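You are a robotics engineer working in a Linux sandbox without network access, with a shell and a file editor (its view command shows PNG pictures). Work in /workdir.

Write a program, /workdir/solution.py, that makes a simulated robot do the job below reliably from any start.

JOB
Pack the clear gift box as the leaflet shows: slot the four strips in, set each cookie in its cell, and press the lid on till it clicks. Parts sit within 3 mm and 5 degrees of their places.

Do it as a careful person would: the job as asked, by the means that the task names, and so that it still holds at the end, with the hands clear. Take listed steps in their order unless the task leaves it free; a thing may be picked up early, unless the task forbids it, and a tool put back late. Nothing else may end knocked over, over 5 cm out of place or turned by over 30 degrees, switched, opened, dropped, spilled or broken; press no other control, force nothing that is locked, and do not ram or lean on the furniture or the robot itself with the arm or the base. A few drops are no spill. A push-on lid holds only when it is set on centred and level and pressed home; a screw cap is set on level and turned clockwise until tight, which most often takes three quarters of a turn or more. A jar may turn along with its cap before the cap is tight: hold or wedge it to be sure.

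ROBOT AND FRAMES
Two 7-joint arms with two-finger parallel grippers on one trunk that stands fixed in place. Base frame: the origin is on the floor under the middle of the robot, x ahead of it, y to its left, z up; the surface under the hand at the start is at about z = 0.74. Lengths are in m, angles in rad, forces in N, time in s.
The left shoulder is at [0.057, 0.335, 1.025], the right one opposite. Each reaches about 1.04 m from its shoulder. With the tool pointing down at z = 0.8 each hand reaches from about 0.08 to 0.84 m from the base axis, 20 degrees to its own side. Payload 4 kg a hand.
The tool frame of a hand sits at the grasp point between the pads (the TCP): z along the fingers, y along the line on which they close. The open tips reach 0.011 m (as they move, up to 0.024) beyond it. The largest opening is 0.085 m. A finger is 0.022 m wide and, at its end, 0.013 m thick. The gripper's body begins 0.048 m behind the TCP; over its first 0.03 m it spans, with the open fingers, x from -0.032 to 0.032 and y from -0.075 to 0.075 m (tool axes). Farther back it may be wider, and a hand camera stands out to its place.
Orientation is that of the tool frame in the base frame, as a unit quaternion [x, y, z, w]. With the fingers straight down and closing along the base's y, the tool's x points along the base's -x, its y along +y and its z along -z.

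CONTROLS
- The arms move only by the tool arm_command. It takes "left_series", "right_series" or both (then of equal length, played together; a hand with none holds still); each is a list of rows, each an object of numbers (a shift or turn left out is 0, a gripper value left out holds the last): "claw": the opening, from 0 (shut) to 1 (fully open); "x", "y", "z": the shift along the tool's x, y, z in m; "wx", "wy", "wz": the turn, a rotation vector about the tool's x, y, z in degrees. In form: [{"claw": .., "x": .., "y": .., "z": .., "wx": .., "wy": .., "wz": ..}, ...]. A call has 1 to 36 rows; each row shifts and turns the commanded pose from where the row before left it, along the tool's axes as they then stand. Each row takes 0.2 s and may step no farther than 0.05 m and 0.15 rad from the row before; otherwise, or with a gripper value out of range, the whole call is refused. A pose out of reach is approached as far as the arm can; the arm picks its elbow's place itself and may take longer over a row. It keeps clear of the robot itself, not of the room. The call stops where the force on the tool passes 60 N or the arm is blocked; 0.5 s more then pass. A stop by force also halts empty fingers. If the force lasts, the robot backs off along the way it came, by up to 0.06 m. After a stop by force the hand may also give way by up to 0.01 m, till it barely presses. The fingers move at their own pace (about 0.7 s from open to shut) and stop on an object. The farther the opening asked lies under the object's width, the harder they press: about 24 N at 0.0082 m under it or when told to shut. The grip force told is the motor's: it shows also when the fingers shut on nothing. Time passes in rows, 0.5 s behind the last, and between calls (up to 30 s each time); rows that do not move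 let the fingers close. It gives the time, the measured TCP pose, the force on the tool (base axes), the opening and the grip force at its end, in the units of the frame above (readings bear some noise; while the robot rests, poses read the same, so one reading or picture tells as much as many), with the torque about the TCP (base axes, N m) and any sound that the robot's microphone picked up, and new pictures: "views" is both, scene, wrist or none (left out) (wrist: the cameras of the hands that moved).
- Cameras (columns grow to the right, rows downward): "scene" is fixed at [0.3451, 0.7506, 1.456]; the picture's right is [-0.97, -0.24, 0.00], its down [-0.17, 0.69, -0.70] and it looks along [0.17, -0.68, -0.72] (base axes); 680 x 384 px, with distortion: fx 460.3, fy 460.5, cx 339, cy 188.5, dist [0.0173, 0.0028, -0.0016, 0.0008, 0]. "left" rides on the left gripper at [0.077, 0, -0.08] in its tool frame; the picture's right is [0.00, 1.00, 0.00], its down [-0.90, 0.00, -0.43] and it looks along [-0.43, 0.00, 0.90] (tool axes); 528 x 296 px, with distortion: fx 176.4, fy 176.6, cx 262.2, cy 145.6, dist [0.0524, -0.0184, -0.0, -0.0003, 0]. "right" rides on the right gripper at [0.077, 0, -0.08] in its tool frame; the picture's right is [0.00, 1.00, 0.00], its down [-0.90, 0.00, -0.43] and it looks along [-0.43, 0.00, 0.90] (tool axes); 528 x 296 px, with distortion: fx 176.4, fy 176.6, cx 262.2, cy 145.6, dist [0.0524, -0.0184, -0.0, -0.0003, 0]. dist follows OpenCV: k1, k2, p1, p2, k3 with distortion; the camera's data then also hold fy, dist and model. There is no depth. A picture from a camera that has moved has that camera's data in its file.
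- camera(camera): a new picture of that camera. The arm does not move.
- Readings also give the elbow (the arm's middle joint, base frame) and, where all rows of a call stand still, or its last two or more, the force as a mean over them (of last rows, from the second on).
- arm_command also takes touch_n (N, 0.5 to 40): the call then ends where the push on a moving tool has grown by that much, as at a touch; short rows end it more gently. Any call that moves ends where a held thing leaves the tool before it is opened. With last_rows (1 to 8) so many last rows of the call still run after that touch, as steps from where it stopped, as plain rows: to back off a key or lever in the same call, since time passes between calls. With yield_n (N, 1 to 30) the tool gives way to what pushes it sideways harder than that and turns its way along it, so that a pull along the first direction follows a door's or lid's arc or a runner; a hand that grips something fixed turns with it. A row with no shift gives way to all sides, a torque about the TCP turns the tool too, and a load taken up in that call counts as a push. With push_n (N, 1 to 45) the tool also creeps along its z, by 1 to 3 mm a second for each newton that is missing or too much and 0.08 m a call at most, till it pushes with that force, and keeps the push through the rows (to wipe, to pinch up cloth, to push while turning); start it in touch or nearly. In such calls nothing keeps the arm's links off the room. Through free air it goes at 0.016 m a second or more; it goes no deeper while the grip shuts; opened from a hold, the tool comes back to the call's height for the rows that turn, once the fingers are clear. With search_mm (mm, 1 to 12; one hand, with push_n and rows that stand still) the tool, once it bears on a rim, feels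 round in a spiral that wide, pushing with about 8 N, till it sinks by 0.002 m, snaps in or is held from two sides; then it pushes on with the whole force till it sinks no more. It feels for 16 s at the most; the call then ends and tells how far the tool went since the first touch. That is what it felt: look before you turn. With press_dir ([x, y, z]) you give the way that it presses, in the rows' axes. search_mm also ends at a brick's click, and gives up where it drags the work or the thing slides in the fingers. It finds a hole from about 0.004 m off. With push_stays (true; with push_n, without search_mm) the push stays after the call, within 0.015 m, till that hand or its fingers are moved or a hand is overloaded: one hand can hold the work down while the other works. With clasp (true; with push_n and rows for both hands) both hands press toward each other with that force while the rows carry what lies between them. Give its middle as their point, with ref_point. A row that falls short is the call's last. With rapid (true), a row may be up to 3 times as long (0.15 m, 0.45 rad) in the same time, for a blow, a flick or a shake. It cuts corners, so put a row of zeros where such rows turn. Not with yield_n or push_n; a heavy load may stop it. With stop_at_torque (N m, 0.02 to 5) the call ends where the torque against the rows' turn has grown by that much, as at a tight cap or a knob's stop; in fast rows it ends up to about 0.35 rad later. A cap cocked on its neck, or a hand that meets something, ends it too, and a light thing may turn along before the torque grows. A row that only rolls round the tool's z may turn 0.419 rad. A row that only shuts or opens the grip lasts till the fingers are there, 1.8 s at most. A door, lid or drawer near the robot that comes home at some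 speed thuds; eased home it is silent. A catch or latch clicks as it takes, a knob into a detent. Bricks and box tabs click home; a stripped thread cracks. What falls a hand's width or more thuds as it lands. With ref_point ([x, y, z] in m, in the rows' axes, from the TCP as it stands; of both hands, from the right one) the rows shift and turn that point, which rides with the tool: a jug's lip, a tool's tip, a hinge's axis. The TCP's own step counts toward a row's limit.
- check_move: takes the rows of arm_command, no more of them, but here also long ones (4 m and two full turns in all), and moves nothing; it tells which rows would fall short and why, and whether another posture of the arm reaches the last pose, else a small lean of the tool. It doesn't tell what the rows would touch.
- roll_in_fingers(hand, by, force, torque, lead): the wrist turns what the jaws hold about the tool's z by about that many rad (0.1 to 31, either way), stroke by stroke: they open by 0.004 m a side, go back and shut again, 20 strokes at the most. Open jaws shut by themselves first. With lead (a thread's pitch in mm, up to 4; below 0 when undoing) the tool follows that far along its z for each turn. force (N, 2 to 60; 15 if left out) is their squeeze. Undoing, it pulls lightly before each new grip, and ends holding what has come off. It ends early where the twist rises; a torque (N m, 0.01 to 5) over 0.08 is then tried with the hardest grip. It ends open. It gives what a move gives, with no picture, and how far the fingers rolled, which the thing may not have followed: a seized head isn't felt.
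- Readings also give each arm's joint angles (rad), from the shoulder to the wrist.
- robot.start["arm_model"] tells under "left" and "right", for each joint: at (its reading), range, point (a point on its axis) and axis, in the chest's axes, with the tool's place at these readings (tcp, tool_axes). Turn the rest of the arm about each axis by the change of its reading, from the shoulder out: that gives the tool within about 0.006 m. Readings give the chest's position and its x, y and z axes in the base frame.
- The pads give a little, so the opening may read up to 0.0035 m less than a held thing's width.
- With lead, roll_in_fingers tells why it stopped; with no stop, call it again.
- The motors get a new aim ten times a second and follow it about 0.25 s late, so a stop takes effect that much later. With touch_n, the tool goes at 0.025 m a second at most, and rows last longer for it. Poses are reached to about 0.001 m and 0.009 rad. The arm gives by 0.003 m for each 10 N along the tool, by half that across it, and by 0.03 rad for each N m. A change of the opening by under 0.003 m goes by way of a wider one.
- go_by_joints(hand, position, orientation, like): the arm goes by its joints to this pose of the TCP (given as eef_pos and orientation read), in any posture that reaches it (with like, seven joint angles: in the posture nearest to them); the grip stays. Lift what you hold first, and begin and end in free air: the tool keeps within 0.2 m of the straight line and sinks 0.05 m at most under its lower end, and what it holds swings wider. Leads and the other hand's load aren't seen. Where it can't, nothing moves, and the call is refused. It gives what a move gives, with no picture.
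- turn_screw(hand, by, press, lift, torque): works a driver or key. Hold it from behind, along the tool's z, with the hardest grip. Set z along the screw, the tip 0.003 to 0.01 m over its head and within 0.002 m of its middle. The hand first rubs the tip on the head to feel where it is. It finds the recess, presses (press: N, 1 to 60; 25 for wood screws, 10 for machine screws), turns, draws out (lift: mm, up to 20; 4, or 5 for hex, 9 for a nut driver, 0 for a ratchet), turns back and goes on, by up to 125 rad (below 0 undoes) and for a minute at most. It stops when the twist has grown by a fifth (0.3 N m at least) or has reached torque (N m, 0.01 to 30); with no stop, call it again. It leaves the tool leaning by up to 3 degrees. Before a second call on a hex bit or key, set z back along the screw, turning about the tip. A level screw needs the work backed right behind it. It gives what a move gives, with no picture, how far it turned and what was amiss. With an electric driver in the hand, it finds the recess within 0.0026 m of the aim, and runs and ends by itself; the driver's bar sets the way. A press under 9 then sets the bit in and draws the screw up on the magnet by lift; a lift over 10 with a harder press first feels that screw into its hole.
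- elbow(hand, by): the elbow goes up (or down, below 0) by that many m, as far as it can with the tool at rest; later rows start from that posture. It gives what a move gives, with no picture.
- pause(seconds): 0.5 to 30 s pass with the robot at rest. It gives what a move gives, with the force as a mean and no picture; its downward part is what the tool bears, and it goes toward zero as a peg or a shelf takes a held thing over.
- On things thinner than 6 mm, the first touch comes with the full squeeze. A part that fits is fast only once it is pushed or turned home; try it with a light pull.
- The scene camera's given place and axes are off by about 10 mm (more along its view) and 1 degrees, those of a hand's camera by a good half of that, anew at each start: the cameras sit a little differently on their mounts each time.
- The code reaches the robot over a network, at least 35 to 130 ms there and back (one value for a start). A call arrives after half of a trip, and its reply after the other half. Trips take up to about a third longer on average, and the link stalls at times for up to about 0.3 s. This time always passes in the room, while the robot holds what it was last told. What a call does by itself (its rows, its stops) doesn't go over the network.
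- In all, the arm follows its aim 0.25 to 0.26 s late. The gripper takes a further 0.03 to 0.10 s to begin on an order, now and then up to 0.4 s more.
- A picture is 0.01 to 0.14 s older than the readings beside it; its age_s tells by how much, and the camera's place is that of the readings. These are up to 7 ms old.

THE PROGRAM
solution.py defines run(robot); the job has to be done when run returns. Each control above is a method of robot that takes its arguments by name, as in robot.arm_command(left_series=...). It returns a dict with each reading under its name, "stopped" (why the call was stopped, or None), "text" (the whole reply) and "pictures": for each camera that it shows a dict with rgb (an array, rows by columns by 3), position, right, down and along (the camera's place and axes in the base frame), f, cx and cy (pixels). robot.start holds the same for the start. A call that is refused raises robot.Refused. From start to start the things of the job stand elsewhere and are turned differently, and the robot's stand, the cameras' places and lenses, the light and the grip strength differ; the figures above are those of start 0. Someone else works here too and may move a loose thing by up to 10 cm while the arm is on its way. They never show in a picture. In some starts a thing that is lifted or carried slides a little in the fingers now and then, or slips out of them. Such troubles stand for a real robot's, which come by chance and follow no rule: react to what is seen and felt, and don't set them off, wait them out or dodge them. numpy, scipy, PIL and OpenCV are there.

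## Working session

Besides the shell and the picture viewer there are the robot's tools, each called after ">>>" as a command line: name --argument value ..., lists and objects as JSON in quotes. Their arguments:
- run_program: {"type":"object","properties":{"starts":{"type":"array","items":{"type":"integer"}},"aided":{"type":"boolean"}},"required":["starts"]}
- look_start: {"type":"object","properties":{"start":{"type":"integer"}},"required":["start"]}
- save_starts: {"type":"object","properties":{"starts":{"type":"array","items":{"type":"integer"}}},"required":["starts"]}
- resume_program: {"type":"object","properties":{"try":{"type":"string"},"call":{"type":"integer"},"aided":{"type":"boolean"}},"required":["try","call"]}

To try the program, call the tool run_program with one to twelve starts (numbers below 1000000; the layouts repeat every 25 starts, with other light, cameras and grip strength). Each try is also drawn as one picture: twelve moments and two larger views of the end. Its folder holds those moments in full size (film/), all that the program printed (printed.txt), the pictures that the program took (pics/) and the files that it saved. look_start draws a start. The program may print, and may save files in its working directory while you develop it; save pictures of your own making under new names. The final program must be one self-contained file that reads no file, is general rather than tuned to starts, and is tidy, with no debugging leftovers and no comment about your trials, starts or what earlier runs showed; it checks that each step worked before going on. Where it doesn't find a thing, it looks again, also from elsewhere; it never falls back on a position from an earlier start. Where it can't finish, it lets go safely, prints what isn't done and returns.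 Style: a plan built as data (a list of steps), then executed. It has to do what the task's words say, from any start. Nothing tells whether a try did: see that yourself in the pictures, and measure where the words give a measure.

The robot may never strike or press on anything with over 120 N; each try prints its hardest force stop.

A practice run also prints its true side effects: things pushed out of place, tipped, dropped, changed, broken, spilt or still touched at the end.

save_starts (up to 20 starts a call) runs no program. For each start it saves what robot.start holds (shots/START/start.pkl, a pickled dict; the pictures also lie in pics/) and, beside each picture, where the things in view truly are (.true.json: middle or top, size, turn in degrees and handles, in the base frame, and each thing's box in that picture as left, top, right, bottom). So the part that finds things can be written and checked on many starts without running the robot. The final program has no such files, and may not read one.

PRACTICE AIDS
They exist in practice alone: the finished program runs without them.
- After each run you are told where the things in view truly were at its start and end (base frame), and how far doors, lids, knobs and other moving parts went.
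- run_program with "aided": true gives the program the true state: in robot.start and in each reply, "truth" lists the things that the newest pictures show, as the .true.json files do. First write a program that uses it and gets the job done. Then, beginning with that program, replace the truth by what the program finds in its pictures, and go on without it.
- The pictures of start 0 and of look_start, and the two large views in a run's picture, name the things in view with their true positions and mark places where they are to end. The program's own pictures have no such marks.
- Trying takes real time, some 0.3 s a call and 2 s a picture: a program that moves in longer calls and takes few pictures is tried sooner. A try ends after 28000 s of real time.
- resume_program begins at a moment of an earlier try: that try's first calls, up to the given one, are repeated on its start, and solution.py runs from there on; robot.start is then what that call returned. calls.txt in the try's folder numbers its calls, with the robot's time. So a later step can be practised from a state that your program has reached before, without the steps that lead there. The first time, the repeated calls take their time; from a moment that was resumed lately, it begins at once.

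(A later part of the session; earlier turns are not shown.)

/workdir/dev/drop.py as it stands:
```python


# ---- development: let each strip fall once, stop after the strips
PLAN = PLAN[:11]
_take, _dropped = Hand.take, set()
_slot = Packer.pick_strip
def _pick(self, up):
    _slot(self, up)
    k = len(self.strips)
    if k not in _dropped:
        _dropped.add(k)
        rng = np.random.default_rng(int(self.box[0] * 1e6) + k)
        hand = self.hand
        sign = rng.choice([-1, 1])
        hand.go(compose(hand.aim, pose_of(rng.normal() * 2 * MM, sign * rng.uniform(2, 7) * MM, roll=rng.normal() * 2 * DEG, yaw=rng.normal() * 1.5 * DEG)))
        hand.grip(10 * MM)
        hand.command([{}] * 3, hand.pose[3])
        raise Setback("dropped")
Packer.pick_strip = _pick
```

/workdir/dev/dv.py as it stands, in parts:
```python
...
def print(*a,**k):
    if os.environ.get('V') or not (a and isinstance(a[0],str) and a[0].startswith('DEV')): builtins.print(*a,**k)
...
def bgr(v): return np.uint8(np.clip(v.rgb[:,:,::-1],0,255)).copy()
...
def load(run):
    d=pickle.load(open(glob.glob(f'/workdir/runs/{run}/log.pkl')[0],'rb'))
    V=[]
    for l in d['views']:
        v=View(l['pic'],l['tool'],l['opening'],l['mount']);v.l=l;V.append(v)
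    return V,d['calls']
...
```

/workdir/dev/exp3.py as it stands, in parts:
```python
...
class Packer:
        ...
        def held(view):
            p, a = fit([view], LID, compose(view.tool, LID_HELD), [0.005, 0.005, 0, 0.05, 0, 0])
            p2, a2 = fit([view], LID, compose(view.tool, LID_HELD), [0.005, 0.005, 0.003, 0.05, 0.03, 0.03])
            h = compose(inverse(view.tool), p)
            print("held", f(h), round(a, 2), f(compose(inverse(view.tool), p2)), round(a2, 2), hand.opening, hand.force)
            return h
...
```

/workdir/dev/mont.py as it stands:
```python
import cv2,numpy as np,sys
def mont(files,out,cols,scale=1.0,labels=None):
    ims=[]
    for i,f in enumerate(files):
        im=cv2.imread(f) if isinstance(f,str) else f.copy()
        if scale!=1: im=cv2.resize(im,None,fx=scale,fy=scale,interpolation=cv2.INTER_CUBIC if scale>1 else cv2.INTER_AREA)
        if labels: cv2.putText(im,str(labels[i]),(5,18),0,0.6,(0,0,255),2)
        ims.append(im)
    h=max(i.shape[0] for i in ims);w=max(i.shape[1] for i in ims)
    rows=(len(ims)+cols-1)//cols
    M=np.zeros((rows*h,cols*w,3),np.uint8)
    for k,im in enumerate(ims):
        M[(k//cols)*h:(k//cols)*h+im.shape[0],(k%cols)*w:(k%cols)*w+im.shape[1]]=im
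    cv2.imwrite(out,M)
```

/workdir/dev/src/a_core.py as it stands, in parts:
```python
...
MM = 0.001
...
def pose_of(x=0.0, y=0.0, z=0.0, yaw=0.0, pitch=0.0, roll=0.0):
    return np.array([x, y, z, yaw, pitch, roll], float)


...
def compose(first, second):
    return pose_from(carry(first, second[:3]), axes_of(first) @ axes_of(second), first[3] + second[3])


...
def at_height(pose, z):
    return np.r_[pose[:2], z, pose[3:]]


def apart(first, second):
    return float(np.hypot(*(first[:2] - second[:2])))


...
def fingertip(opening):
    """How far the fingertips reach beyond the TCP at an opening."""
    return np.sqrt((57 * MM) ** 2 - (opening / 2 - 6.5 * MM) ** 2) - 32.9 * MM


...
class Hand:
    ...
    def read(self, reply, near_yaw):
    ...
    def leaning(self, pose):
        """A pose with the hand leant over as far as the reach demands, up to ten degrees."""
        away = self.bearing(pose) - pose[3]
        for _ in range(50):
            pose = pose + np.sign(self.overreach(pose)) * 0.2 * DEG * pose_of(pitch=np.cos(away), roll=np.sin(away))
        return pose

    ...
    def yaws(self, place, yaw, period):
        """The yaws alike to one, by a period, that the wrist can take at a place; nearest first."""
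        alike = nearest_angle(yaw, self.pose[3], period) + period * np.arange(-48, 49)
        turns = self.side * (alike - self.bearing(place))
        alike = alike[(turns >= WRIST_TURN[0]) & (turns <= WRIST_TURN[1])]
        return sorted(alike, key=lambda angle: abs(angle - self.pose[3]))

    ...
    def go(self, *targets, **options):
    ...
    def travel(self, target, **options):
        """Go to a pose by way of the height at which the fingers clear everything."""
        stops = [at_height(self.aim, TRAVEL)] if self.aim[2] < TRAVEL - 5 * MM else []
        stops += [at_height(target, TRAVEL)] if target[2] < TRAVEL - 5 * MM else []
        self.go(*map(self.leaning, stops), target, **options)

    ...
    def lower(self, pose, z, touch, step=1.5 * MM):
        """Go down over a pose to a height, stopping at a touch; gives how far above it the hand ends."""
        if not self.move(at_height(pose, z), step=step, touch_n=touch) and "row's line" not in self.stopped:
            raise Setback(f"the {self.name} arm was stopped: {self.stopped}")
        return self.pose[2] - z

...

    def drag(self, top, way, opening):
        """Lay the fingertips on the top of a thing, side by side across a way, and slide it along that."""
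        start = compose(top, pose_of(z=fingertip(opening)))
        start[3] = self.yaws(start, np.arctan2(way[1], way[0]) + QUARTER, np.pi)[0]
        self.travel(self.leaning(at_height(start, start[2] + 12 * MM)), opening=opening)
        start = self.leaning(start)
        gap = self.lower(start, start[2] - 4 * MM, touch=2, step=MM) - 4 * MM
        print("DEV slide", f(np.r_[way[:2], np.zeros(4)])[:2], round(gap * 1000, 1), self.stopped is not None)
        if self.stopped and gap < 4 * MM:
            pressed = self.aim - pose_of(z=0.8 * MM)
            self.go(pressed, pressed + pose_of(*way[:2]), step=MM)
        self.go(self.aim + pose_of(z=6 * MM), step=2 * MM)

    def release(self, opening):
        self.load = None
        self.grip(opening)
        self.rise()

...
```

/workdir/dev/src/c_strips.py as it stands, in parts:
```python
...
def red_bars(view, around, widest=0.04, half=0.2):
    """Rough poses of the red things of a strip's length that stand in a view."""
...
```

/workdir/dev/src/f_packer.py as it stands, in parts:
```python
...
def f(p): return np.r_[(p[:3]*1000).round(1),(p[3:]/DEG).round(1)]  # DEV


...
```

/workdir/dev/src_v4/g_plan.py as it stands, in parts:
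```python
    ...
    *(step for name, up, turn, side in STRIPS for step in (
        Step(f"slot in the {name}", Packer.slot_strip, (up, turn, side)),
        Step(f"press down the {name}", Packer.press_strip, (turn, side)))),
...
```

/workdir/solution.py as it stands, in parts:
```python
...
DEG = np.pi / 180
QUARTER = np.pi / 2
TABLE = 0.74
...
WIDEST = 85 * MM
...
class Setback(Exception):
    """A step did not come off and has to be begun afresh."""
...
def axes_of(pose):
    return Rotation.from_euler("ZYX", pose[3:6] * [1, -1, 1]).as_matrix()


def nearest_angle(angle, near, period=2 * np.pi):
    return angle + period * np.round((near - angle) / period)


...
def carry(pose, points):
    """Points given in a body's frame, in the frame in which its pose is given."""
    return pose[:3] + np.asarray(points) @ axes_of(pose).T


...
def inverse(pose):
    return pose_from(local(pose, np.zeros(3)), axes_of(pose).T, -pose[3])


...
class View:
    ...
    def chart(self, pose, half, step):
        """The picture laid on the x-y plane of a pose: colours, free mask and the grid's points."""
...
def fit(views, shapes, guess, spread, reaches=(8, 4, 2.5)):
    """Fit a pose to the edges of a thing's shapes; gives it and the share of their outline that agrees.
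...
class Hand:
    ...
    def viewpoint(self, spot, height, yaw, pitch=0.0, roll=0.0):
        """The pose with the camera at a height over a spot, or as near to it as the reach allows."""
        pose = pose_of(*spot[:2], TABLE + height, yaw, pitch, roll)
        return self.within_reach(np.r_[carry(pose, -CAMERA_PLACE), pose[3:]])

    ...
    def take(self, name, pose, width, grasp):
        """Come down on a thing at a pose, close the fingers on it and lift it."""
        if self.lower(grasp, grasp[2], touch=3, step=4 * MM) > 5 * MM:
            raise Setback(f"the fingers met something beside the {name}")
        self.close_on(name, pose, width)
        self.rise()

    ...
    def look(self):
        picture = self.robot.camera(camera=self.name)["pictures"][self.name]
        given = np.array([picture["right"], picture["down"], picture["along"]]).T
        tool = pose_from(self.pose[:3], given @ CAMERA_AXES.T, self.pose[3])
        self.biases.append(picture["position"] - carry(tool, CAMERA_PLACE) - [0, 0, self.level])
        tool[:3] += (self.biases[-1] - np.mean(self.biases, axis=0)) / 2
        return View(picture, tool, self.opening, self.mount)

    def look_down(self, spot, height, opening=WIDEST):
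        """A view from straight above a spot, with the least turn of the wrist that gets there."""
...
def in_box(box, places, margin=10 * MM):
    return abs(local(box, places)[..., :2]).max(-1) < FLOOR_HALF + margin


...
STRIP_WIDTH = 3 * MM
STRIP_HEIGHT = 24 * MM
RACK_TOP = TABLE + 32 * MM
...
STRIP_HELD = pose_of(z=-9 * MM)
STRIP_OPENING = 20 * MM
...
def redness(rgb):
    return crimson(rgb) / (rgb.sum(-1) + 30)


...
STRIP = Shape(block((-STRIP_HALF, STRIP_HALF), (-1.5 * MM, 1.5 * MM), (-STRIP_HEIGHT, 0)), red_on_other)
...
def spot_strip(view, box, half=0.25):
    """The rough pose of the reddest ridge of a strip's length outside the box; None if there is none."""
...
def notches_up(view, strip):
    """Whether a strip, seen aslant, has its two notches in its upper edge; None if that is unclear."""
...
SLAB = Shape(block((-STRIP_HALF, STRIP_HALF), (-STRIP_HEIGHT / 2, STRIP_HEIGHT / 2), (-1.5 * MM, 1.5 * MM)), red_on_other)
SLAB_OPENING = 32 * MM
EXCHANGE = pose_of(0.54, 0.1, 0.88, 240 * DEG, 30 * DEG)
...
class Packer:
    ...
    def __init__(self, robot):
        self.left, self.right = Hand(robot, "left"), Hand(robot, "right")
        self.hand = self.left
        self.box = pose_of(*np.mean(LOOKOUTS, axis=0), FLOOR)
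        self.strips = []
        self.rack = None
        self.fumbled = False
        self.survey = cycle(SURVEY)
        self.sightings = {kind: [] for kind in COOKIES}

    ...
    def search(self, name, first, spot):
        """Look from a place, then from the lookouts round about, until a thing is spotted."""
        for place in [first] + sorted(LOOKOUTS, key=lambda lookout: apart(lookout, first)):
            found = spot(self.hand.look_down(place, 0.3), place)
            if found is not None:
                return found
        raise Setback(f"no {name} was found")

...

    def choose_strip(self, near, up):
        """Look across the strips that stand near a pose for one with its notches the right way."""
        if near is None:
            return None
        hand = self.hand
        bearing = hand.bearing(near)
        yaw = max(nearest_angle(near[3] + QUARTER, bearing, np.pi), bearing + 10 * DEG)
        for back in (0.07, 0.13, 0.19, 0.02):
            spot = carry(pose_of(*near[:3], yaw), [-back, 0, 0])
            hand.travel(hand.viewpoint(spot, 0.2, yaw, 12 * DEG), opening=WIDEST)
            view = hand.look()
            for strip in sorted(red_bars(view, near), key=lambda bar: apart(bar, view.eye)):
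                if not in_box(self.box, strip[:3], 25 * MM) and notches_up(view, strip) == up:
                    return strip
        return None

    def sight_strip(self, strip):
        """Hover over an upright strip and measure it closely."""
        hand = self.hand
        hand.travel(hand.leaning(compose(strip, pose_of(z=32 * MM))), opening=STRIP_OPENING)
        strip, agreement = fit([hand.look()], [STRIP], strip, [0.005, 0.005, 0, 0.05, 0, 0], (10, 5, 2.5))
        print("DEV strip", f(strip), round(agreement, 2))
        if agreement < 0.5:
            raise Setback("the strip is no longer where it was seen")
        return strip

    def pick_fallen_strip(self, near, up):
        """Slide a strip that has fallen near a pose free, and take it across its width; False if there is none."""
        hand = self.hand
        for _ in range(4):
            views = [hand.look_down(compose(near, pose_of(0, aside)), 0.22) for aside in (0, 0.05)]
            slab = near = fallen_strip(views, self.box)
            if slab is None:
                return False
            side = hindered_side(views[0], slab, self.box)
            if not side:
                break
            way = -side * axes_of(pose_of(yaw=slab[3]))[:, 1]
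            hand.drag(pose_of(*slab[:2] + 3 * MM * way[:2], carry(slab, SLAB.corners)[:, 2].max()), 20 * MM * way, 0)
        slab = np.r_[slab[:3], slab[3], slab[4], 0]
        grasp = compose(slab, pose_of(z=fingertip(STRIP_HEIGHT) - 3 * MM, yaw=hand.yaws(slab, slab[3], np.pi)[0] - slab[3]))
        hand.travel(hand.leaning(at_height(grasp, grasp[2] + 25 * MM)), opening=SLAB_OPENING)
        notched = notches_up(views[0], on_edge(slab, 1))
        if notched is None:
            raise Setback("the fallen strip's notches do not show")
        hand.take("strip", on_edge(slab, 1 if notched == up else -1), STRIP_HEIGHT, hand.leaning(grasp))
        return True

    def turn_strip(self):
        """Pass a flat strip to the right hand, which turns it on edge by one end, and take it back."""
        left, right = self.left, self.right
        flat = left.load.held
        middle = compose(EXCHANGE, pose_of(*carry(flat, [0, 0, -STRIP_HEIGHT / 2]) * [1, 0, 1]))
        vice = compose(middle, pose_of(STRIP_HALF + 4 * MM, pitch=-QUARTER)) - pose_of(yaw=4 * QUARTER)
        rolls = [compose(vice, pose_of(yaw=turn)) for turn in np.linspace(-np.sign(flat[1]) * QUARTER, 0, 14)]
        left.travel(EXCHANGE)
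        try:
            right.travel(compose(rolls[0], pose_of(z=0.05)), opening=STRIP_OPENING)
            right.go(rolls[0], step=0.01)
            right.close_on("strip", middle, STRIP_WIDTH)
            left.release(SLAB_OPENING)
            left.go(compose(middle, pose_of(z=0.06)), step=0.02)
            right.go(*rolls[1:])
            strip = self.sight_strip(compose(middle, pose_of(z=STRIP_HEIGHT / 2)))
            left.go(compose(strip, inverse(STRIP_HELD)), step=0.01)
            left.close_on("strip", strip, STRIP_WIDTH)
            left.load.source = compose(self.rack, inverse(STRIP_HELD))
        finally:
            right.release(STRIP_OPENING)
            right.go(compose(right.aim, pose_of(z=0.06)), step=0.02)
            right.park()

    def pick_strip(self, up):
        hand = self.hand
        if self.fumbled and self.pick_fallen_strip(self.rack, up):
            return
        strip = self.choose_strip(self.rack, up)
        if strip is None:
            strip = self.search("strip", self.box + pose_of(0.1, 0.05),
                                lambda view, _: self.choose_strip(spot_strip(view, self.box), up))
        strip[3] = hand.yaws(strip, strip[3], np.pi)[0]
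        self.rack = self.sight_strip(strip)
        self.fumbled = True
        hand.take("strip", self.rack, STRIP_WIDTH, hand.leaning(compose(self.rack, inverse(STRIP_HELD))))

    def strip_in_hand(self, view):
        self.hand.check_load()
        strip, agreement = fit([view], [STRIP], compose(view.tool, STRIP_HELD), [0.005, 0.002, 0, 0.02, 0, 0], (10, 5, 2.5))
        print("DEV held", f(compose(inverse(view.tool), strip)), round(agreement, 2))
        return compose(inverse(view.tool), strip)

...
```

```bash
cd /workdir/dev; for s in 53 55 56 64 73 74; do echo == $s; grep -E "bar|room|slide|dropped|slot in.*:|strip \[" ../runs/026_start$s/dev.txt | cut -c1-75 | sed 's/  */ /g; s/slot in the//' | head -42 | tr '\n' '|' | cut -c1-2300; echo; done
```

```text
== 53
 45 strip [697.2 201.5 772. 93.2 -0. 0. ] 0.91| 47 grip strip [-0.3 0.3 -9.2 -0. -0. 0. ] 0.0028 [ 0.4 -0.4 0.6]| 51  near strip, notches up: dropped| 56 bar [695.4 201.5 760.2 92.2 -0.2 3.4] 0.97| 56 room [0.1 0. ]| 59 grip strip [ -0.1 -12. -20.8 -0. 0. 90. ] 0.0239 [ 0.2 -0.4 0.3| 64 grip strip [ -0.6 -0.1 -80.7 330.1 90. -60.1] 0.0029 [ 0.2 -0.4 0.4| 69 strip [537.3 93.7 873.8 239.7 30. 0.1] 0.88| 71 grip strip [ 0.3 0. -9.1 -0. -0. -0. ] 0.0032 [-0.2 0.3 -0.1]| 89 strip [730.2 203.2 772. 93.2 -0. 0. ] 0.95| 91 grip strip [ 0.1 -0. -8.8 -0. 0. 0. ] 0.0029 [ 0. 0.3 -0.4]| 95  far strip, notches up: dropped|100 bar [764.3 205. 759.4 93.5 0. 86.9] 0.92|100 bar [797. 207.1 759.4 93.4 -0.2 88.9] 0.87|104 strip [730.3 199.4 772. 92.5 -0. 0. ] 0.95|106 grip strip [-0.2 -0.2 -8.9 -0. 0. -0. ] 0.0027 [ 0.8 0.3 -0.4]|122 strip [762.2 205.1 772. 93.2 -0. 0. ] 0.97|124 grip strip [-0. 0.1 -9.2 0. -0. 0. ] 0.0027 [-0.4 0. 0.4]|128  left strip, notches down: dropped|133 bar [754.4 207.9 760.4 94.3 -0.3 4.9] 0.97|133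 room [0. 0.]|136 grip strip [ -0.1 11.7 -20.9 -0. 0. -90. ] 0.0237 [ 0.2 -0.3 0. |141 grip strip [ 0.7 -0.3 -81.1 531.3 90. -81.3] 0.0028 [0.1 0.9 1.2]|146 strip [538.3 95. 872.7 239.9 30. 0. ] 0.87|148 grip strip [-0.2 -0.2 -8.8 0. -0. 0. ] 0.0028 [-0.4 0.6 0.3]|166 strip [794.1 206.6 772. 92.9 -0. 0. ] 0.99|168 grip strip [ 0.4 0.8 -8.8 -0.1 1.1 4.9] 0.0031 [ 0.2 -0.7 0. ]|172  right strip, notches down: dropped|177 bar [793.4 203.7 760.3 91.4 -0.1 2.1] 0.97|177 room [0. 0.]|180 grip strip [ 0.2 14. -19.8 -0.1 1. -85.3] 0.0243 [ 0.4 0.5 -0.2|185 grip strip [ 0.1 0.5 -81.4 319.9 90. 130.1] 0.0031 [ 0.1 -0.3 0. |190 strip [538.2 96.7 872.1 240. 30. 0. ] 0.91|192 grip strip [ 0.1 -0. -8.9 -0. 0. -0. ] 0.0032 [-0.6 -0.1 -0.3]|

== 55
 45 strip [525.7 198.4 772. 88.3 -0. 0. ] 0.97| 47 grip strip [-0.1 -0.1 -8.7 -0. -0. -0. ] 0.0028 [ 0. -0.5 0.3]| 51  near strip, notches up: dropped| 56 bar [527.7 196.7 759.9 87.1 0.8 0.3] 0.97| 56 room [0.3 0. ]| 58 slide [-20. 1.] -1.0 True| 64 bar [511. 198. 760. 87. -0.3 7.7] 0.96| 64 room [0. 0.]| 67 grip strip [ 0.1 -11.8 -21. -0. 0. 90. ] 0.0241 [ 0.1 -0.5 0.2| 72 grip strip [ -0.3 0.1 -80.8 316.2 90. -46.2] 0.0031 [0.3 0.4 0.3]| 77 strip [537.8 96.1 872.2 239.5 30. 0.3] 0.9| 79 grip strip [ 0. -0. -8.8 -0. 0. 0. ] 0.0027 [ 0.6 0.5 -0.8]| 97 strip [555.7 197.1 772. 88.3 -0. 0. ] 0.98| 99 grip strip [ 0.2 0.1 -8.9 -0. -0. -0. ] 0.0028 [ 0. 0.1 -0.5]|103  far strip, notches up: dropped|108 bar [567.7 202.2 760.4 87.9 -0.5 5.6] 0.96|108 room [0.3 0. ]|110 slide [-20. 0.7] -2.3 True|116 bar [551.4 202.3 759.9 88. -0.4 2.5] 0.97|116 room [0.1 0. ]|119 grip strip [ 0.2 -11.9 -20.8 -0. 0. 90. ] 0.0241 [-0.1 0.4 0.6|124 grip strip [ -0.5 0.4 -80.7 336. 89.9 -66. ] 0.003 [1.4 0.5 1.2]|129 strip [538.1 94.6 873. 239.8 30. 0.1] 0.99|131 grip strip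 [ 0.1 -0.1 -9. -0. 0. 0. ] 0.0028 [-1.1 0.1 0. ]|149 strip [581.8 196.5 772. 88.5 -0. 0. ] 0.98|151 grip strip [-0.3 0.1 -8.8 0. 0. 0. ] 0.0027 [ 1. 1.7 -0.3]|155  left strip, notches down: dropped|164 strip [575.7 226.5 772. 89.3 -0. 0. ] 0.83|166 grip strip [ 0. -0.1 -8.8 0. 0. -0. ] 0.0026 [-0.2 0.2 0.3]|208  left strip, notches down: the strip does not go into its gr|217 strip [574.4 241.9 772. 89.7 -0. 0. ] 0.74|219 grip strip [-0.1 -0.1 -9.5 -0. -0. -0. ] 0.003 [-1.1 -0.2 3.7]|261  left strip, notches down: the strip does not go into its gr|270 strip [573.6 234.9 772. 89.8 -0. 0. ] 0.75|272 grip strip [ 0.1 0. -9.1 0. 0. 0. ] 0.0029 [-0.3 -0.2 -0.2]|314  left strip, notches down: the strip does not go into its gr|323 strip [571.2 230.8 772. 90.7 -0. 0. ] 0.77|325 grip strip [ 0. 0.1 -8.7 -0. 0. 0. ] 0.0029 [ 0.3 -0.1 0. ]|367  left strip, notches down: the strip does not go into its gr|

== 56
 47 strip [617.9 146.4 772. 70.7 -0. 0. ] 0.98| 49 grip strip [ 0.2 -0.2 -9.1 -0. 0. -0. ] 0.0026 [ 0.1 0.6 -0.3]| 53  near strip, notches up: dropped| 58 bar [679.5 125. 762. 70.6 -0.1 88.5] 0.84| 58 bar [710.1 114.5 762.4 70.7 -0.1 87.9] 0.82| 62 strip [627.8 147.2 772. 72.6 -0. 0. ] 0.0| 62  near strip, notches up: the strip is no longer where it was| 68 bar [680.3 124.1 760.3 70.7 0. 88.8] 0.88| 68 bar [711.5 113.2 760.2 70.7 0. 88.4] 0.88| 72 strip [668.6 283.7 772. 69.9 -0. 0. ] 0.45| 72  near strip, notches up: the strip is no longer where it was| 78 bar [679.9 124.5 761.8 70.7 -0. 88.5] 0.86| 78 bar [710.7 113.9 762. 70.5 -0.2 88.1] 0.85| 82 strip [666. 275.3 772. 70. -0. 0. ] 0.44| 82  near strip, notches up: the strip is no longer where it was| 88 bar [680.5 123.8 759.7 70.9 0.3 88.9] 0.87| 88 bar [711.8 112.9 759.7 71. 0.4 88.8] 0.87| 92 strip [627.8 146.7 772. 72.7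 -0. 0. ] 0.0| 92  near strip, notches up: the strip is no longer where it was|

== 64
 45 strip [646. 93.1 772. 91. -0. 0. ] 0.95| 47 grip strip [ 0.3 -0.3 -9.3 0. -0. 0. ] 0.0026 [ 0.4 -0.1 0.3]| 51  near strip, notches up: dropped| 56 bar [612.2 89.7 741.8 90.4 -0.5 17.5] 0.93| 58 slide [20. 0.1] -4.2 True| 64 bar [613.7 89.5 741.6 90.3 -0.6 11.6] 0.95| 64 room [0. 0.]| 67 grip strip [ 0.5 11.9 -21.3 0. 0. -90. ] 0.024 [-0.6 0.2 2.2]| 72 grip strip [ -0. 0.1 -81.5 419.5 90. 30.4] 0.0031 [ 0. -0.4 0.8| 77 strip [537.1 95.1 872.5 239.9 30. 0. ] 0.72| 79 grip strip [ 0.4 0.4 -8.7 0. 0. 0. ] 0.0031 [ 0.4 -0.6 0.3]| 97 strip [692.2 93.3 772. 90.4 -0. 0. ] 0.92| 99 grip strip [-0.1 0.1 -8.6 -0. -0. -0. ] 0.0028 [-0.5 0.1 0.1]|100  far strip, notches up: the left arm was stopped: stopped in|105 bar [759.6 92.9 758.3 90.3 -0.2 87.9] 0.87|109 strip [691.8 94.3 772. 90.3 -0. 0. ] 0.92|111 grip strip [ 0.2 0. -8.8 -0. 0. -0. ] 0.0024 [ 0.4 -0.1 1.7]|115  far strip, notches up: dropped|120 bar [709.4 94.5 760.7 88.7 -1.6 10.9] 0.78|120 room [0.2 0. ]|122 slide [-20. 0.5] -3.9 False|127 bar [709.6 94.2 760.6 89. -0.5 9.6] 0.77|127 room [0.15 0. ]|129 slide [-20. 0.4] -3.4 False|134 bar [709.6 94.4 760.3 89. -0.5 9.7] 0.76|134 room [0.16 0. ]|136 slide [-20. 0.3] -3.1 True|142 bar [700.8 94.7 760.4 89.4 -0.1 6.5] 0.96|142 room [0.11 0. ]|144 slide [-20. 0.2] -1.9 True|148  far strip, notches up: the fingers met something beside the|154 bar [688.9 94.7 760. 89. -0.3 5.7] 0.97|154 room [0.21 0. ]|156 slide [-20. 0.3] -1.8 True|162 bar [672.1 94.7 759.5 88.9 0.6 2.7] 0.97|162 room [0.1 0. ]|165 grip strip [ -0. -12.4 -21.3 -0. 0. 90. ] 0.0238 [-0.1 -0.1 -0.9|170 grip strip [ -0.8 -0.8 -81. 313.3 90. -43.3] 0.0027 [-1.2 -1.7 -0.5|175 strip [536.9 95. 872.7 239.8 30. 0.1] 0.88|177 grip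 strip [ 0.2 0.2 -8.9 -0. 0. 0. ] 0.0027 [ 1.2 -0.4 -0.3]|197 strip [705.8 94.5 772. 90.3 -0. 0. ] 0.97|199 grip strip [ 0.4 0.3 -8.8 0. -0. 0. ] 0.0029 [-0.4 0.1 -0.4]|

== 73
 45 strip [554.1 249.4 772. 81.1 -0. 0. ] 0.99| 47 grip strip [-0.3 -0.1 -9. 0. -0. -0. ] 0.0028 [ 0.5 0.4 -0.2]| 51  near strip, notches up: dropped| 56 bar [587.5 244.4 759.8 81. -0.1 87.1] 0.81| 56 bar [619.7 239.3 760.3 81. 0. 88.8] 0.87| 56 bar [652.4 234.2 760.1 81.1 0. 88.6] 0.87| 60 strip [549.7 253. 772. 80.5 -0. 0. ] 0.96| 62 grip strip [ 0. -0.1 -9.3 0. 0. 0. ] 0.0028 [-0.8 1. 0.4]| 78 strip [586.3 244.2 772. 81.1 -0. 0. ] 0.98| 80 grip strip [ 0.2 0.1 -9.3 -0. 0. 0. ] 0.0031 [-0.5 0.1 0.7]| 84  far strip, notches up: dropped| 89 bar [597.8 245. 760.4 81.3 0.2 4.5] 0.97| 89 room [0.31 0. ]| 91 slide [-19.8 3. ] -1.4 True| 97 bar [590.6 246.1 760.4 81.1 0. 2.9] 0.97| 97 room [0.25 0. ]| 99 slide [-19.8 3.1] -0.7 True|105 bar [574.8 248.5 760.2 81. 0.2 2.7] 0.97|105 room [0. 0.]|108 grip strip [ -0.1 -12.1 -20.8 -0. -0. 90. ] 0.0241 [ 0.6 -0.1 0.1|113 grip strip [ 0.3 0. -81.3 217. 90. 53. ] 0.003 [-0.1 -0.6 -0.2]|118 strip [538.1 96. 872.4 239.9 30. 0.1] 0.99|120 grip strip [-0. -0.1 -9.1 -0. -0. 0. ] 0.0028 [-0.2 -0.4 0.3]|138 strip [613.9 240. 772. 81.3 -0. 0. ] 0.98|140 grip strip [-0.1 -0.2 -8.9 0. -0. 0. ] 0.0028 [ 0.2 -0.3 -0.1]|144  left strip, notches down: dropped|149 bar [646.5 235.4 759.2 81.1 -0.1 87.9] 0.81|153 strip [613.1 242.4 772. 81.1 -0. 0. ] 0.99|155 grip strip [ 0. 0.2 -8.5 0. -0. 0. ] 0.0028 [-0.7 -0.3 -0.4]|171 strip [644.8 235. 772. 81. -0. 0. ] 0.99|173 grip strip [ 0.1 0.2 -9.5 0. 0. -0. ] 0.0027 [-0.5 0.9 -0.4]|177  right strip, notches down: dropped|186 strip [638.8 246.1 772. 80.4 -0. 0. ] 0.97|188 grip strip [-0. -0.2 -8.6 -0. 0. 0. ] 0.0029 [-0.3 -0.6 -0.3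]|230  right strip, notches down: the strip does not go into its g|239 strip [639.1 248.2 772. 80. -0. 0. ] 0.9|241 grip strip [-0.1 0.2 -8.6 -0. 0. 0. ] 0.0028 [-0.1 -0.2 0.2]|283  right strip, notches down: the strip does not go into its g|292 strip [637. 236.5 772. 79.9 -0. 0. ] 0.96|294 grip strip [-0.1 -0.1 -9. -0. 0. 0. ] 0.0029 [0.6 0.1 0.3]|

== 74
 45 strip [639.2 189.2 772. 72.7 -0. 0. ] 0.98| 47 grip strip [-0.2 0. -9. -0. -0. 0. ] 0.0028 [-0.1 -0.4 0.6]| 51  near strip, notches up: dropped| 56 bar [651.1 182.9 760. 74.2 -0.1 6.5] 0.96| 56 room [0.33 0. ]| 58 slide [-19.2 5.4] -1.5 True| 64 bar [636.8 187. 759.6 74. -0.2 2.5] 0.97| 64 room [0.27 0. ]| 66 slide [-19.2 5.5] -0.5 True| 72 bar [623. 190.9 759.4 73.9 0.1 -2.9] 0.97| 72 room [0. 0.]| 75 grip strip [ 0.1 -12.2 -20.7 -0. 0. 90. ] 0.0239 [-0.3 0.1 0.1| 80 grip strip [ 0.3 -0.4 -81.2 339.8 90. -69.8] 0.0027 [ 0.6 -0.1 0.1| 85 strip [537.7 95.8 872.7 239.7 30. 0.1] 0.92| 87 grip strip [-0. 0.2 -8.9 -0. -0. -0. ] 0.0028 [ 0.4 1. -0.2]|105 strip [665.2 181.3 772. 72.4 -0. 0. ] 0.98|107 grip strip [ 0.2 -0.1 -9.1 -0. 0. -0. ] 0.0031 [-0.5 -0.4 0.2]|111  far strip, notches up: dropped|116 bar [728.6 160.8 759.4 72.4 0.2 87.9] 0.86|120 strip [676.9 179. 772. 72.6 -0. 0. ] 0.0|120  far strip, notches up: the strip is no longer where it was |126 bar [728.4 161.2 760. 72.3 0. 87.8] 0.86|130 strip [671.5 181.3 772. 72.5 -0. 0. ] 0.9|132 grip strip [ 0.2 -0.1 -9.1 -0. 0. -0. ] 0.0028 [-0.5 -0.5 0.2]|148 strip [696.3 171.6 772. 72.3 -0. 0. ] 0.98|150 grip strip [ 0.1 -0.2 -9.1 -0. -0. 0. ] 0.0028 [-0.8 0.1 -0.9]|154  left strip, notches down: dropped|159 bar [707. 170. 760.1 71.9 -0.2 5.2] 0.96|159 room [0.35 0. ]|161 slide [-19. 6.2] -1.5 True|167 bar [693.2 174.8 759.8 72. -0.1 4.9] 0.97|167 room [0.2 0. ]|169 slide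 [-19. 6.2] -1.0 True|175 bar [678.9 178.8 760. 71.7 0.2 5.3] 0.97|175 room [0. 0.]|178 grip strip [ 0. -12. -21.1 -0. -0. 90. ] 0.024 [-0.5 0.4 -0.4]|183 grip strip [ 0.2 0. -81.2 198.5 90. 71.5] 0.0033 [ 0.9 -0.3 0. |188 strip [537.3 96. 872.3 239.7 30. 0.1] 0.93|190 grip strip [ 0.1 -0.1 -9. -0. -0. -0. ] 0.0027 [ 0.6 0. -0.5]|208 strip [713.1 166.5 772. 72.4 -0. 0. ] 0.98|210 grip strip [ 0.1 -0.2 -9.1 0. -0. -0. ] 0.0028 [0.7 0. 0.8]|214  right strip, notches down: dropped|
```

```bash
cd /workdir/dev; cat > t8.py <<'E'
from dv import *
ims=[];labs=[]
for run,ns in [('026_start64',[54,56,118,120,152,160]),('026_start55',[158,160]),('026_start56',[56,58]),('026_start73',[95,180])]:
    V,C=load(run)
    for v in V:
        if v.l['n'] in ns:
            print(run,v.l['n'],[(t['centre'],t['yaw'],t['tilt']) for t in v.l['truth'] if 'strip' in t['name'] and t['centre'][2]!=0.756 and t['centre'][2]!=0.76 or 'strip' in t['name'] and t['tilt'] not in(0,180)],len(red_bars(v,v.eye,0.06)))
            ims.append(bgr(v)[:220,114:414]);labs.append(run[-2:]+' '+str(v.l['n']))
mont(ims,'o1.png',4,1.3,labs)
E
python3 t8.py
```

```text
026_start64 54 [([0.612, 0.09, 0.741], -89.0, 90), ([0.695, 0.093, 0.749], -89.0, 0)] 4
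026_start64 56 [([0.612, 0.09, 0.741], -89.0, 90), ([0.695, 0.093, 0.749], -89.0, 0)] 4
026_start64 118 [([0.71, 0.094, 0.759], -91.0, 90), ([0.709, 0.093, 0.749], -90.0, 0)] 2
026_start64 120 [([0.71, 0.094, 0.759], -91.0, 90), ([0.709, 0.093, 0.749], -90.0, 0)] 2
026_start64 152 [([0.689, 0.095, 0.759], -91.0, 90), ([0.699, 0.093, 0.749], -90.0, 0)] 2
026_start64 160 [([0.672, 0.096, 0.759], -91.0, 90), ([0.689, 0.094, 0.749], -90.0, 0)] 2
026_start55 158 [([0.576, 0.194, 0.77], -91.0, 180), ([0.565, 0.197, 0.749], -92.0, 0)] 0
026_start55 160 [([0.576, 0.194, 0.77], -91.0, 180), ([0.565, 0.197, 0.749], -92.0, 0)] 2
026_start56 56 [([0.622, 0.147, 0.77], -107.0, 0), ([0.664, 0.13, 0.749], -109.0, 0)] 2
026_start56 58 [([0.622, 0.147, 0.77], -107.0, 0), ([0.664, 0.13, 0.749], -109.0, 0)] 4
026_start73 95 [([0.59, 0.246, 0.759], -99.0, 90), ([0.602, 0.242, 0.749], -99.0, 0)] 3
026_start73 180 [([0.638, 0.237, 0.77], -100.0, 180), ([0.596, 0.243, 0.749], -99.0, 0)] 0
```

View /workdir/dev/o1.png

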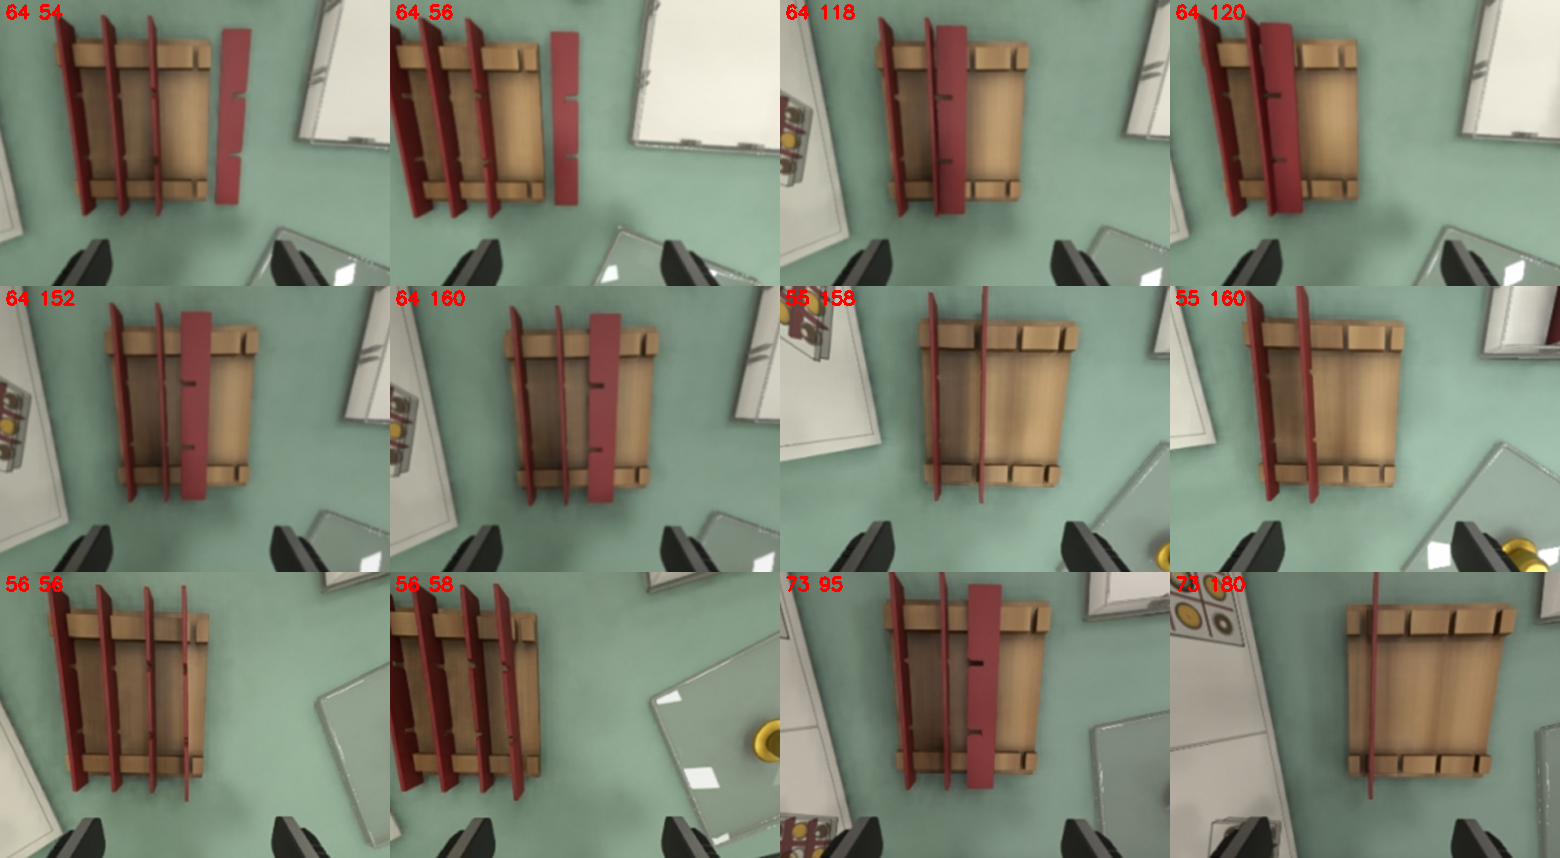

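```bash
cd /workdir/dev; python3 - <<'E'
def sub(fn,a,b,n=1):
    s=open(fn).read(); assert s.count(a)>=1,(fn,a); open(fn,'w').write(s.replace(a,b,n))
def between(fn,a,b,new):
    s=open(fn).read(); i=s.index(a); j=s.index(b,i) if b else len(s); open(fn,'w').write(s[:i]+new+s[j:])
A='src/a_core.py'
sub(A,'''def apart(first''','''def levelled(pose):
    return pose_of(*pose[:4])


def apart(first''')
between(A,'    def drag(','    def release(','''    def drag(self, top, way, opening, slant=0.0):
        """Lay the fingertips on a thing's top and slide it along a way; at a slant only their rear edge bears."""
        heading = np.arctan2(way[1], way[0])
        yaw = self.yaws(top, heading, np.pi)[0]
        start = compose(pose_of(*top[:3], yaw, slant * np.cos(yaw - heading)), pose_of(z=fingertip(opening)))
        self.travel(self.leaning(at_height(start, start[2] + 12 * MM)), opening=opening)
        start = self.leaning(start)
        gap = self.lower(start, start[2] - 6 * MM, touch=2, step=MM) - 6 * MM
        print("DEV slide", f(np.r_[way[:2], np.zeros(4)])[:2], round(gap * 1000, 1), self.stopped is not None)
        if self.stopped and gap < 4 * MM + 11 * MM * slant:
            pressed = self.aim - pose_of(z=0.8 * MM)
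            self.go(pressed, pressed + pose_of(*way[:2]), step=MM)
        self.go(self.aim + pose_of(z=6 * MM), step=2 * MM)

''')
E
grep -n "QUARTER, np.pi" src_v4/f_packer.py | head; grep -n "def slide_cookie" -A16 src_v4/f_packer.py
```

```text
278:        start[3] = hand.yaws(start, np.arctan2(way[1], way[0]) + QUARTER, np.pi)[0]
272:    def slide_cookie(self, cookie, seat):
273-        """Lay the fingertips on a cookie's dome and slide it to the middle of its cell."""
274-        way = np.r_[seat[:2] - cookie[:2], np.zeros(4)]
275-        start = compose(seat, pose_of(*np.clip(local(seat, cookie[:3])[:2], -2.5 * MM, 2.5 * MM),
276-                                      COOKIE_HEIGHT + fingertip(SLIDE_OPENING)))
277-        hand = self.use(min((self.hand, self.left, self.right), key=lambda h: abs(h.overreach(at_height(start, TRAVEL)))))
278-        start[3] = hand.yaws(start, np.arctan2(way[1], way[0]) + QUARTER, np.pi)[0]
279-        hand.travel(hand.leaning(at_height(start, start[2] + 12 * MM)), opening=SLIDE_OPENING)
280-        start = hand.leaning(start)
281-        gap = hand.lower(start, start[2] - 4 * MM, touch=2, step=MM) - 4 * MM
282-        print("DEV slide", f(way)[:2], round(gap * 1000, 1), hand.stopped is not None)
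283-        if hand.stopped and gap < 4 * MM:
284-            pressed = hand.aim - pose_of(z=0.8 * MM)
285-            hand.go(pressed, pressed + way, step=MM)
286-        hand.go(hand.aim + pose_of(z=6 * MM), step=2 * MM)
287-
288-    def centre_cookies(self, slack, *cells):
```

```bash
cd /workdir/dev; cat > ed.py <<'E'
def sub(fn,a,b,n=1):
    s=open(fn).read(); assert s.count(a)>=1,(fn,a); open(fn,'w').write(s.replace(a,b,n))
def between(fn,a,b,new):
    s=open(fn).read(); i=s.index(a); j=s.index(b,i) if b else len(s); open(fn,'w').write(s[:i]+new+s[j:])
A,B,C,D,L,P,G=('src/'+n+'.py' for n in 'a_core b_box c_strips d_cookies e_lid f_packer g_plan'.split())
E
python3 - <<'E'
from ed import *
sub(A,'''        yaw = self.yaws(top, heading, np.pi)[0]
        start = compose(pose_of(*top[:3], yaw, slant * np.cos(yaw - heading)), pose_of(z=fingertip(opening)))
''','''        yaw = self.yaws(top, heading + QUARTER, np.pi)[0]
        start = compose(pose_of(*top[:3], yaw, roll=slant * np.sin(heading - yaw)), pose_of(z=fingertip(opening)))
''')
sub(A,'gap < 4 * MM + 11 * MM * slant:','gap < 4 * MM + 13 * MM * slant:')
between(C,'SLAB_OPENING =',None,'''SLAB_OPENING = 30 * MM
EXCHANGE = pose_of(0.54, 0.1, 0.88, 240 * DEG, 30 * DEG)


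def on_edge(slab, side):
    """The pose of a fallen strip with the edge on one side taken as its top."""
    return compose(slab, pose_of(0, side * STRIP_HEIGHT / 2, roll=-side * QUARTER))


def upright(slab):
    return abs(slab[5]) > 70 * DEG


def fallen_strip(views, box):
    """The pose of the face of a strip that is neither in the box nor in the rack; None if there is none."""
    starts = [pose_of(z=-depth, roll=roll * DEG) for depth in (8 * MM, 26 * MM) for roll in (-45, 0, 45, 90)]
    for view in views:
        for bar in red_bars(view, view.eye, widest=0.06):
            if in_box(box, bar[:3]):
                continue
            fits = [fit(views, [SLAB], bar + start, [0.01, 0.01, 0.01, 0.1, 0.1, 0.5], (10, 5, 2.5)) for start in starts]
            slab, agreement = max(fits, key=lambda item: item[1])
            slab[5] = nearest_angle(slab[5], 0, np.pi)
            print("DEV bar", f(slab), round(agreement, 2))
            if agreement > 0.5 and not (upright(slab) and abs(slab[2] + STRIP_HEIGHT / 2 - RACK_TOP) < 5 * MM):
                return slab
    return None


def hindered_side(view, slab, box):
    """The side on which a fallen strip leans or leaves no room for a finger; 0 if it lies flat and free."""
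    rgb, _, points = view.chart(levelled(slab), 32 * MM, 2 * MM)
    blocked = (redness(rgb) > (0.18 if slab[2] > TABLE + 12 * MM else -0.03)) | in_box(box, points, 6 * MM)
    right, left = blocked[9:24, :9].mean(), blocked[9:24, -9:].mean()
    print("DEV room", np.round([right, left], 2))
    if abs(slab[5]) > 25 * DEG:
        return np.sign(left - right + np.sin(2 * slab[5]))
    return np.sign(left - right) * (max(left, right) > 0.1)


''')
between(P,'    def choose_strip','    def turn_strip','''    def sight_strip(self, strip):
        """Hover over an upright strip and measure it closely."""
        hand = self.hand
        hand.travel(hand.leaning(compose(strip, pose_of(z=32 * MM))), opening=STRIP_OPENING)
        strip, agreement = fit([hand.look()], [STRIP], strip, [0.005, 0.005, 0, 0.05, 0, 0], (10, 5, 2.5))
        print("DEV strip", f(strip), round(agreement, 2))
        if agreement < 0.5:
            raise Setback("the strip is no longer where it was seen")
        return strip

    def take_upright_strip(self, strip):
        hand = self.hand
        self.rack = self.sight_strip(pose_of(*strip[:3], hand.yaws(strip, strip[3], np.pi)[0]))
        self.picks += 1
        hand.take("strip", self.rack, STRIP_WIDTH, hand.leaning(compose(self.rack, inverse(STRIP_HELD))))
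        return hand.load

    def take_flat_strip(self, slab, side):
        """Take a flat strip across its width; its edge on one side is to become its top."""
        hand = self.hand
        turn = hand.yaws(slab, slab[3], np.pi)[0] - slab[3]
        grasp = compose(slab, pose_of(z=fingertip(STRIP_HEIGHT) - 3 * MM, yaw=turn))
        hand.travel(hand.leaning(at_height(grasp, grasp[2] + 25 * MM)), opening=SLAB_OPENING)
        hand.take("strip", on_edge(slab, side), STRIP_HEIGHT, hand.leaning(grasp))
        return hand.load

    def pick_racked_strip(self, near, up):
        """Look across the strips that stand near a pose, and take one with its notches the right way."""
        hand = self.hand
        bearing = hand.bearing(near)
        yaw = max(nearest_angle(near[3] + QUARTER, bearing, np.pi), bearing + 10 * DEG)
        for back in (0.07, 0.13, 0.19, 0.02):
            spot = carry(pose_of(*near[:3], yaw), [-back, 0, 0])
            hand.travel(hand.viewpoint(spot, 0.2, yaw, 12 * DEG), opening=WIDEST)
            view = hand.look()
            for strip in sorted(red_bars(view, near), key=lambda bar: apart(bar, view.eye)):
                if not in_box(self.box, strip[:3], 25 * MM) and notches_up(view, strip) == up:
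                    return self.take_upright_strip(strip)
        return None

    def pick_fallen_strip(self, near, up):
        """Take a strip that has fallen near a pose; if need be, slide it flat and free first."""
        for _ in range(4):
            above, aside = (self.hand.look_down(compose(levelled(near), pose_of(y=y)), 0.24) for y in (0, 0.07))
            slab = near = fallen_strip([above, aside], self.box)
            if slab is None:
                return None
            side, notched = hindered_side(above, slab, self.box), notches_up(above, on_edge(slab, 1))
            if upright(slab) and notches_up(aside, on_edge(slab, np.sign(slab[5]))) == up:
                return self.take_upright_strip(on_edge(slab, np.sign(slab[5])))
            if side:
                way = -side * axes_of(levelled(slab))[:, 1]
                top = at_height(slab + 5 * MM * pose_of(*way), carry(slab, SLAB.corners)[:, 2].max())
                self.hand.drag(top, 22 * MM * way, 0, slant=10 * DEG)
            elif notched is not None:
                return self.take_flat_strip(pose_of(*slab[:5]), 1 if notched == up else -1)
        raise Setback("the fallen strip cannot be got at")

''')
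between(P,'    def pick_strip','    def strip_in_hand','''    def pick_strip(self, up):
        """Take a strip that was dropped, or else one from the rack."""
        def pick_near(near):
            if near is None:
                return None
            dropped = self.picks > len(self.strips)
            return dropped and self.pick_fallen_strip(near, up) or self.pick_racked_strip(near, up)

        if not pick_near(self.rack):
            self.search("strip", self.box + pose_of(0.1, 0.05), lambda view, _: pick_near(spot_strip(view, self.box)))

''')
sub(P,'''        self.fumbled = False
''','''        self.picks = 0
''')
sub(P,'''        self.fumbled = False
''','')
sub(P,'''        strip, agreement = fit([view], [STRIP], compose(view.tool, STRIP_HELD), [''','''        strip, agreement = fit([view], [STRIP], compose(view.tool, pose_of(z=self.hand.load.held[2])), [''')
s=open(P).read()
i=s.index('    def turn_strip');j=s.index('    def pick_strip');k=s.index('    def strip_in_hand')
open(P,'w').write(s[:i]+s[j:k]+s[i:j]+s[k:])
E
sed -i 's/rng.uniform(2, 7)/rng.uniform(2, 9)/' drop.py
cat src/*.py wrap.py drop.py > ../solution.py; python3 -c "import ast;ast.parse(open('../solution.py').read())"
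cat > sm.sh <<'E'
#!/bin/bash
# summary of strip recovery
for d in "$@"; do echo "== $d"; grep -E "bar|room|slide|slot in.*:|pressed" ../runs/$d/dev.txt | sed 's/  */ /g; s/slot in the.*, notches [a-z]*://; s/pressed \([-0-9.]*\).*/PRESSED \1/' | awk '!/ bar / || ($0 !~ /(7(5[6-9]|6[0-3])[.0-9]*) [-0-9.]+ [-0-9.]+ -?8[0-9]/)' | cut -c1-60 | tr '\n' '|' | cut -c1-1500; echo; done
E
chmod +x sm.sh
```

```text
(no output)
```

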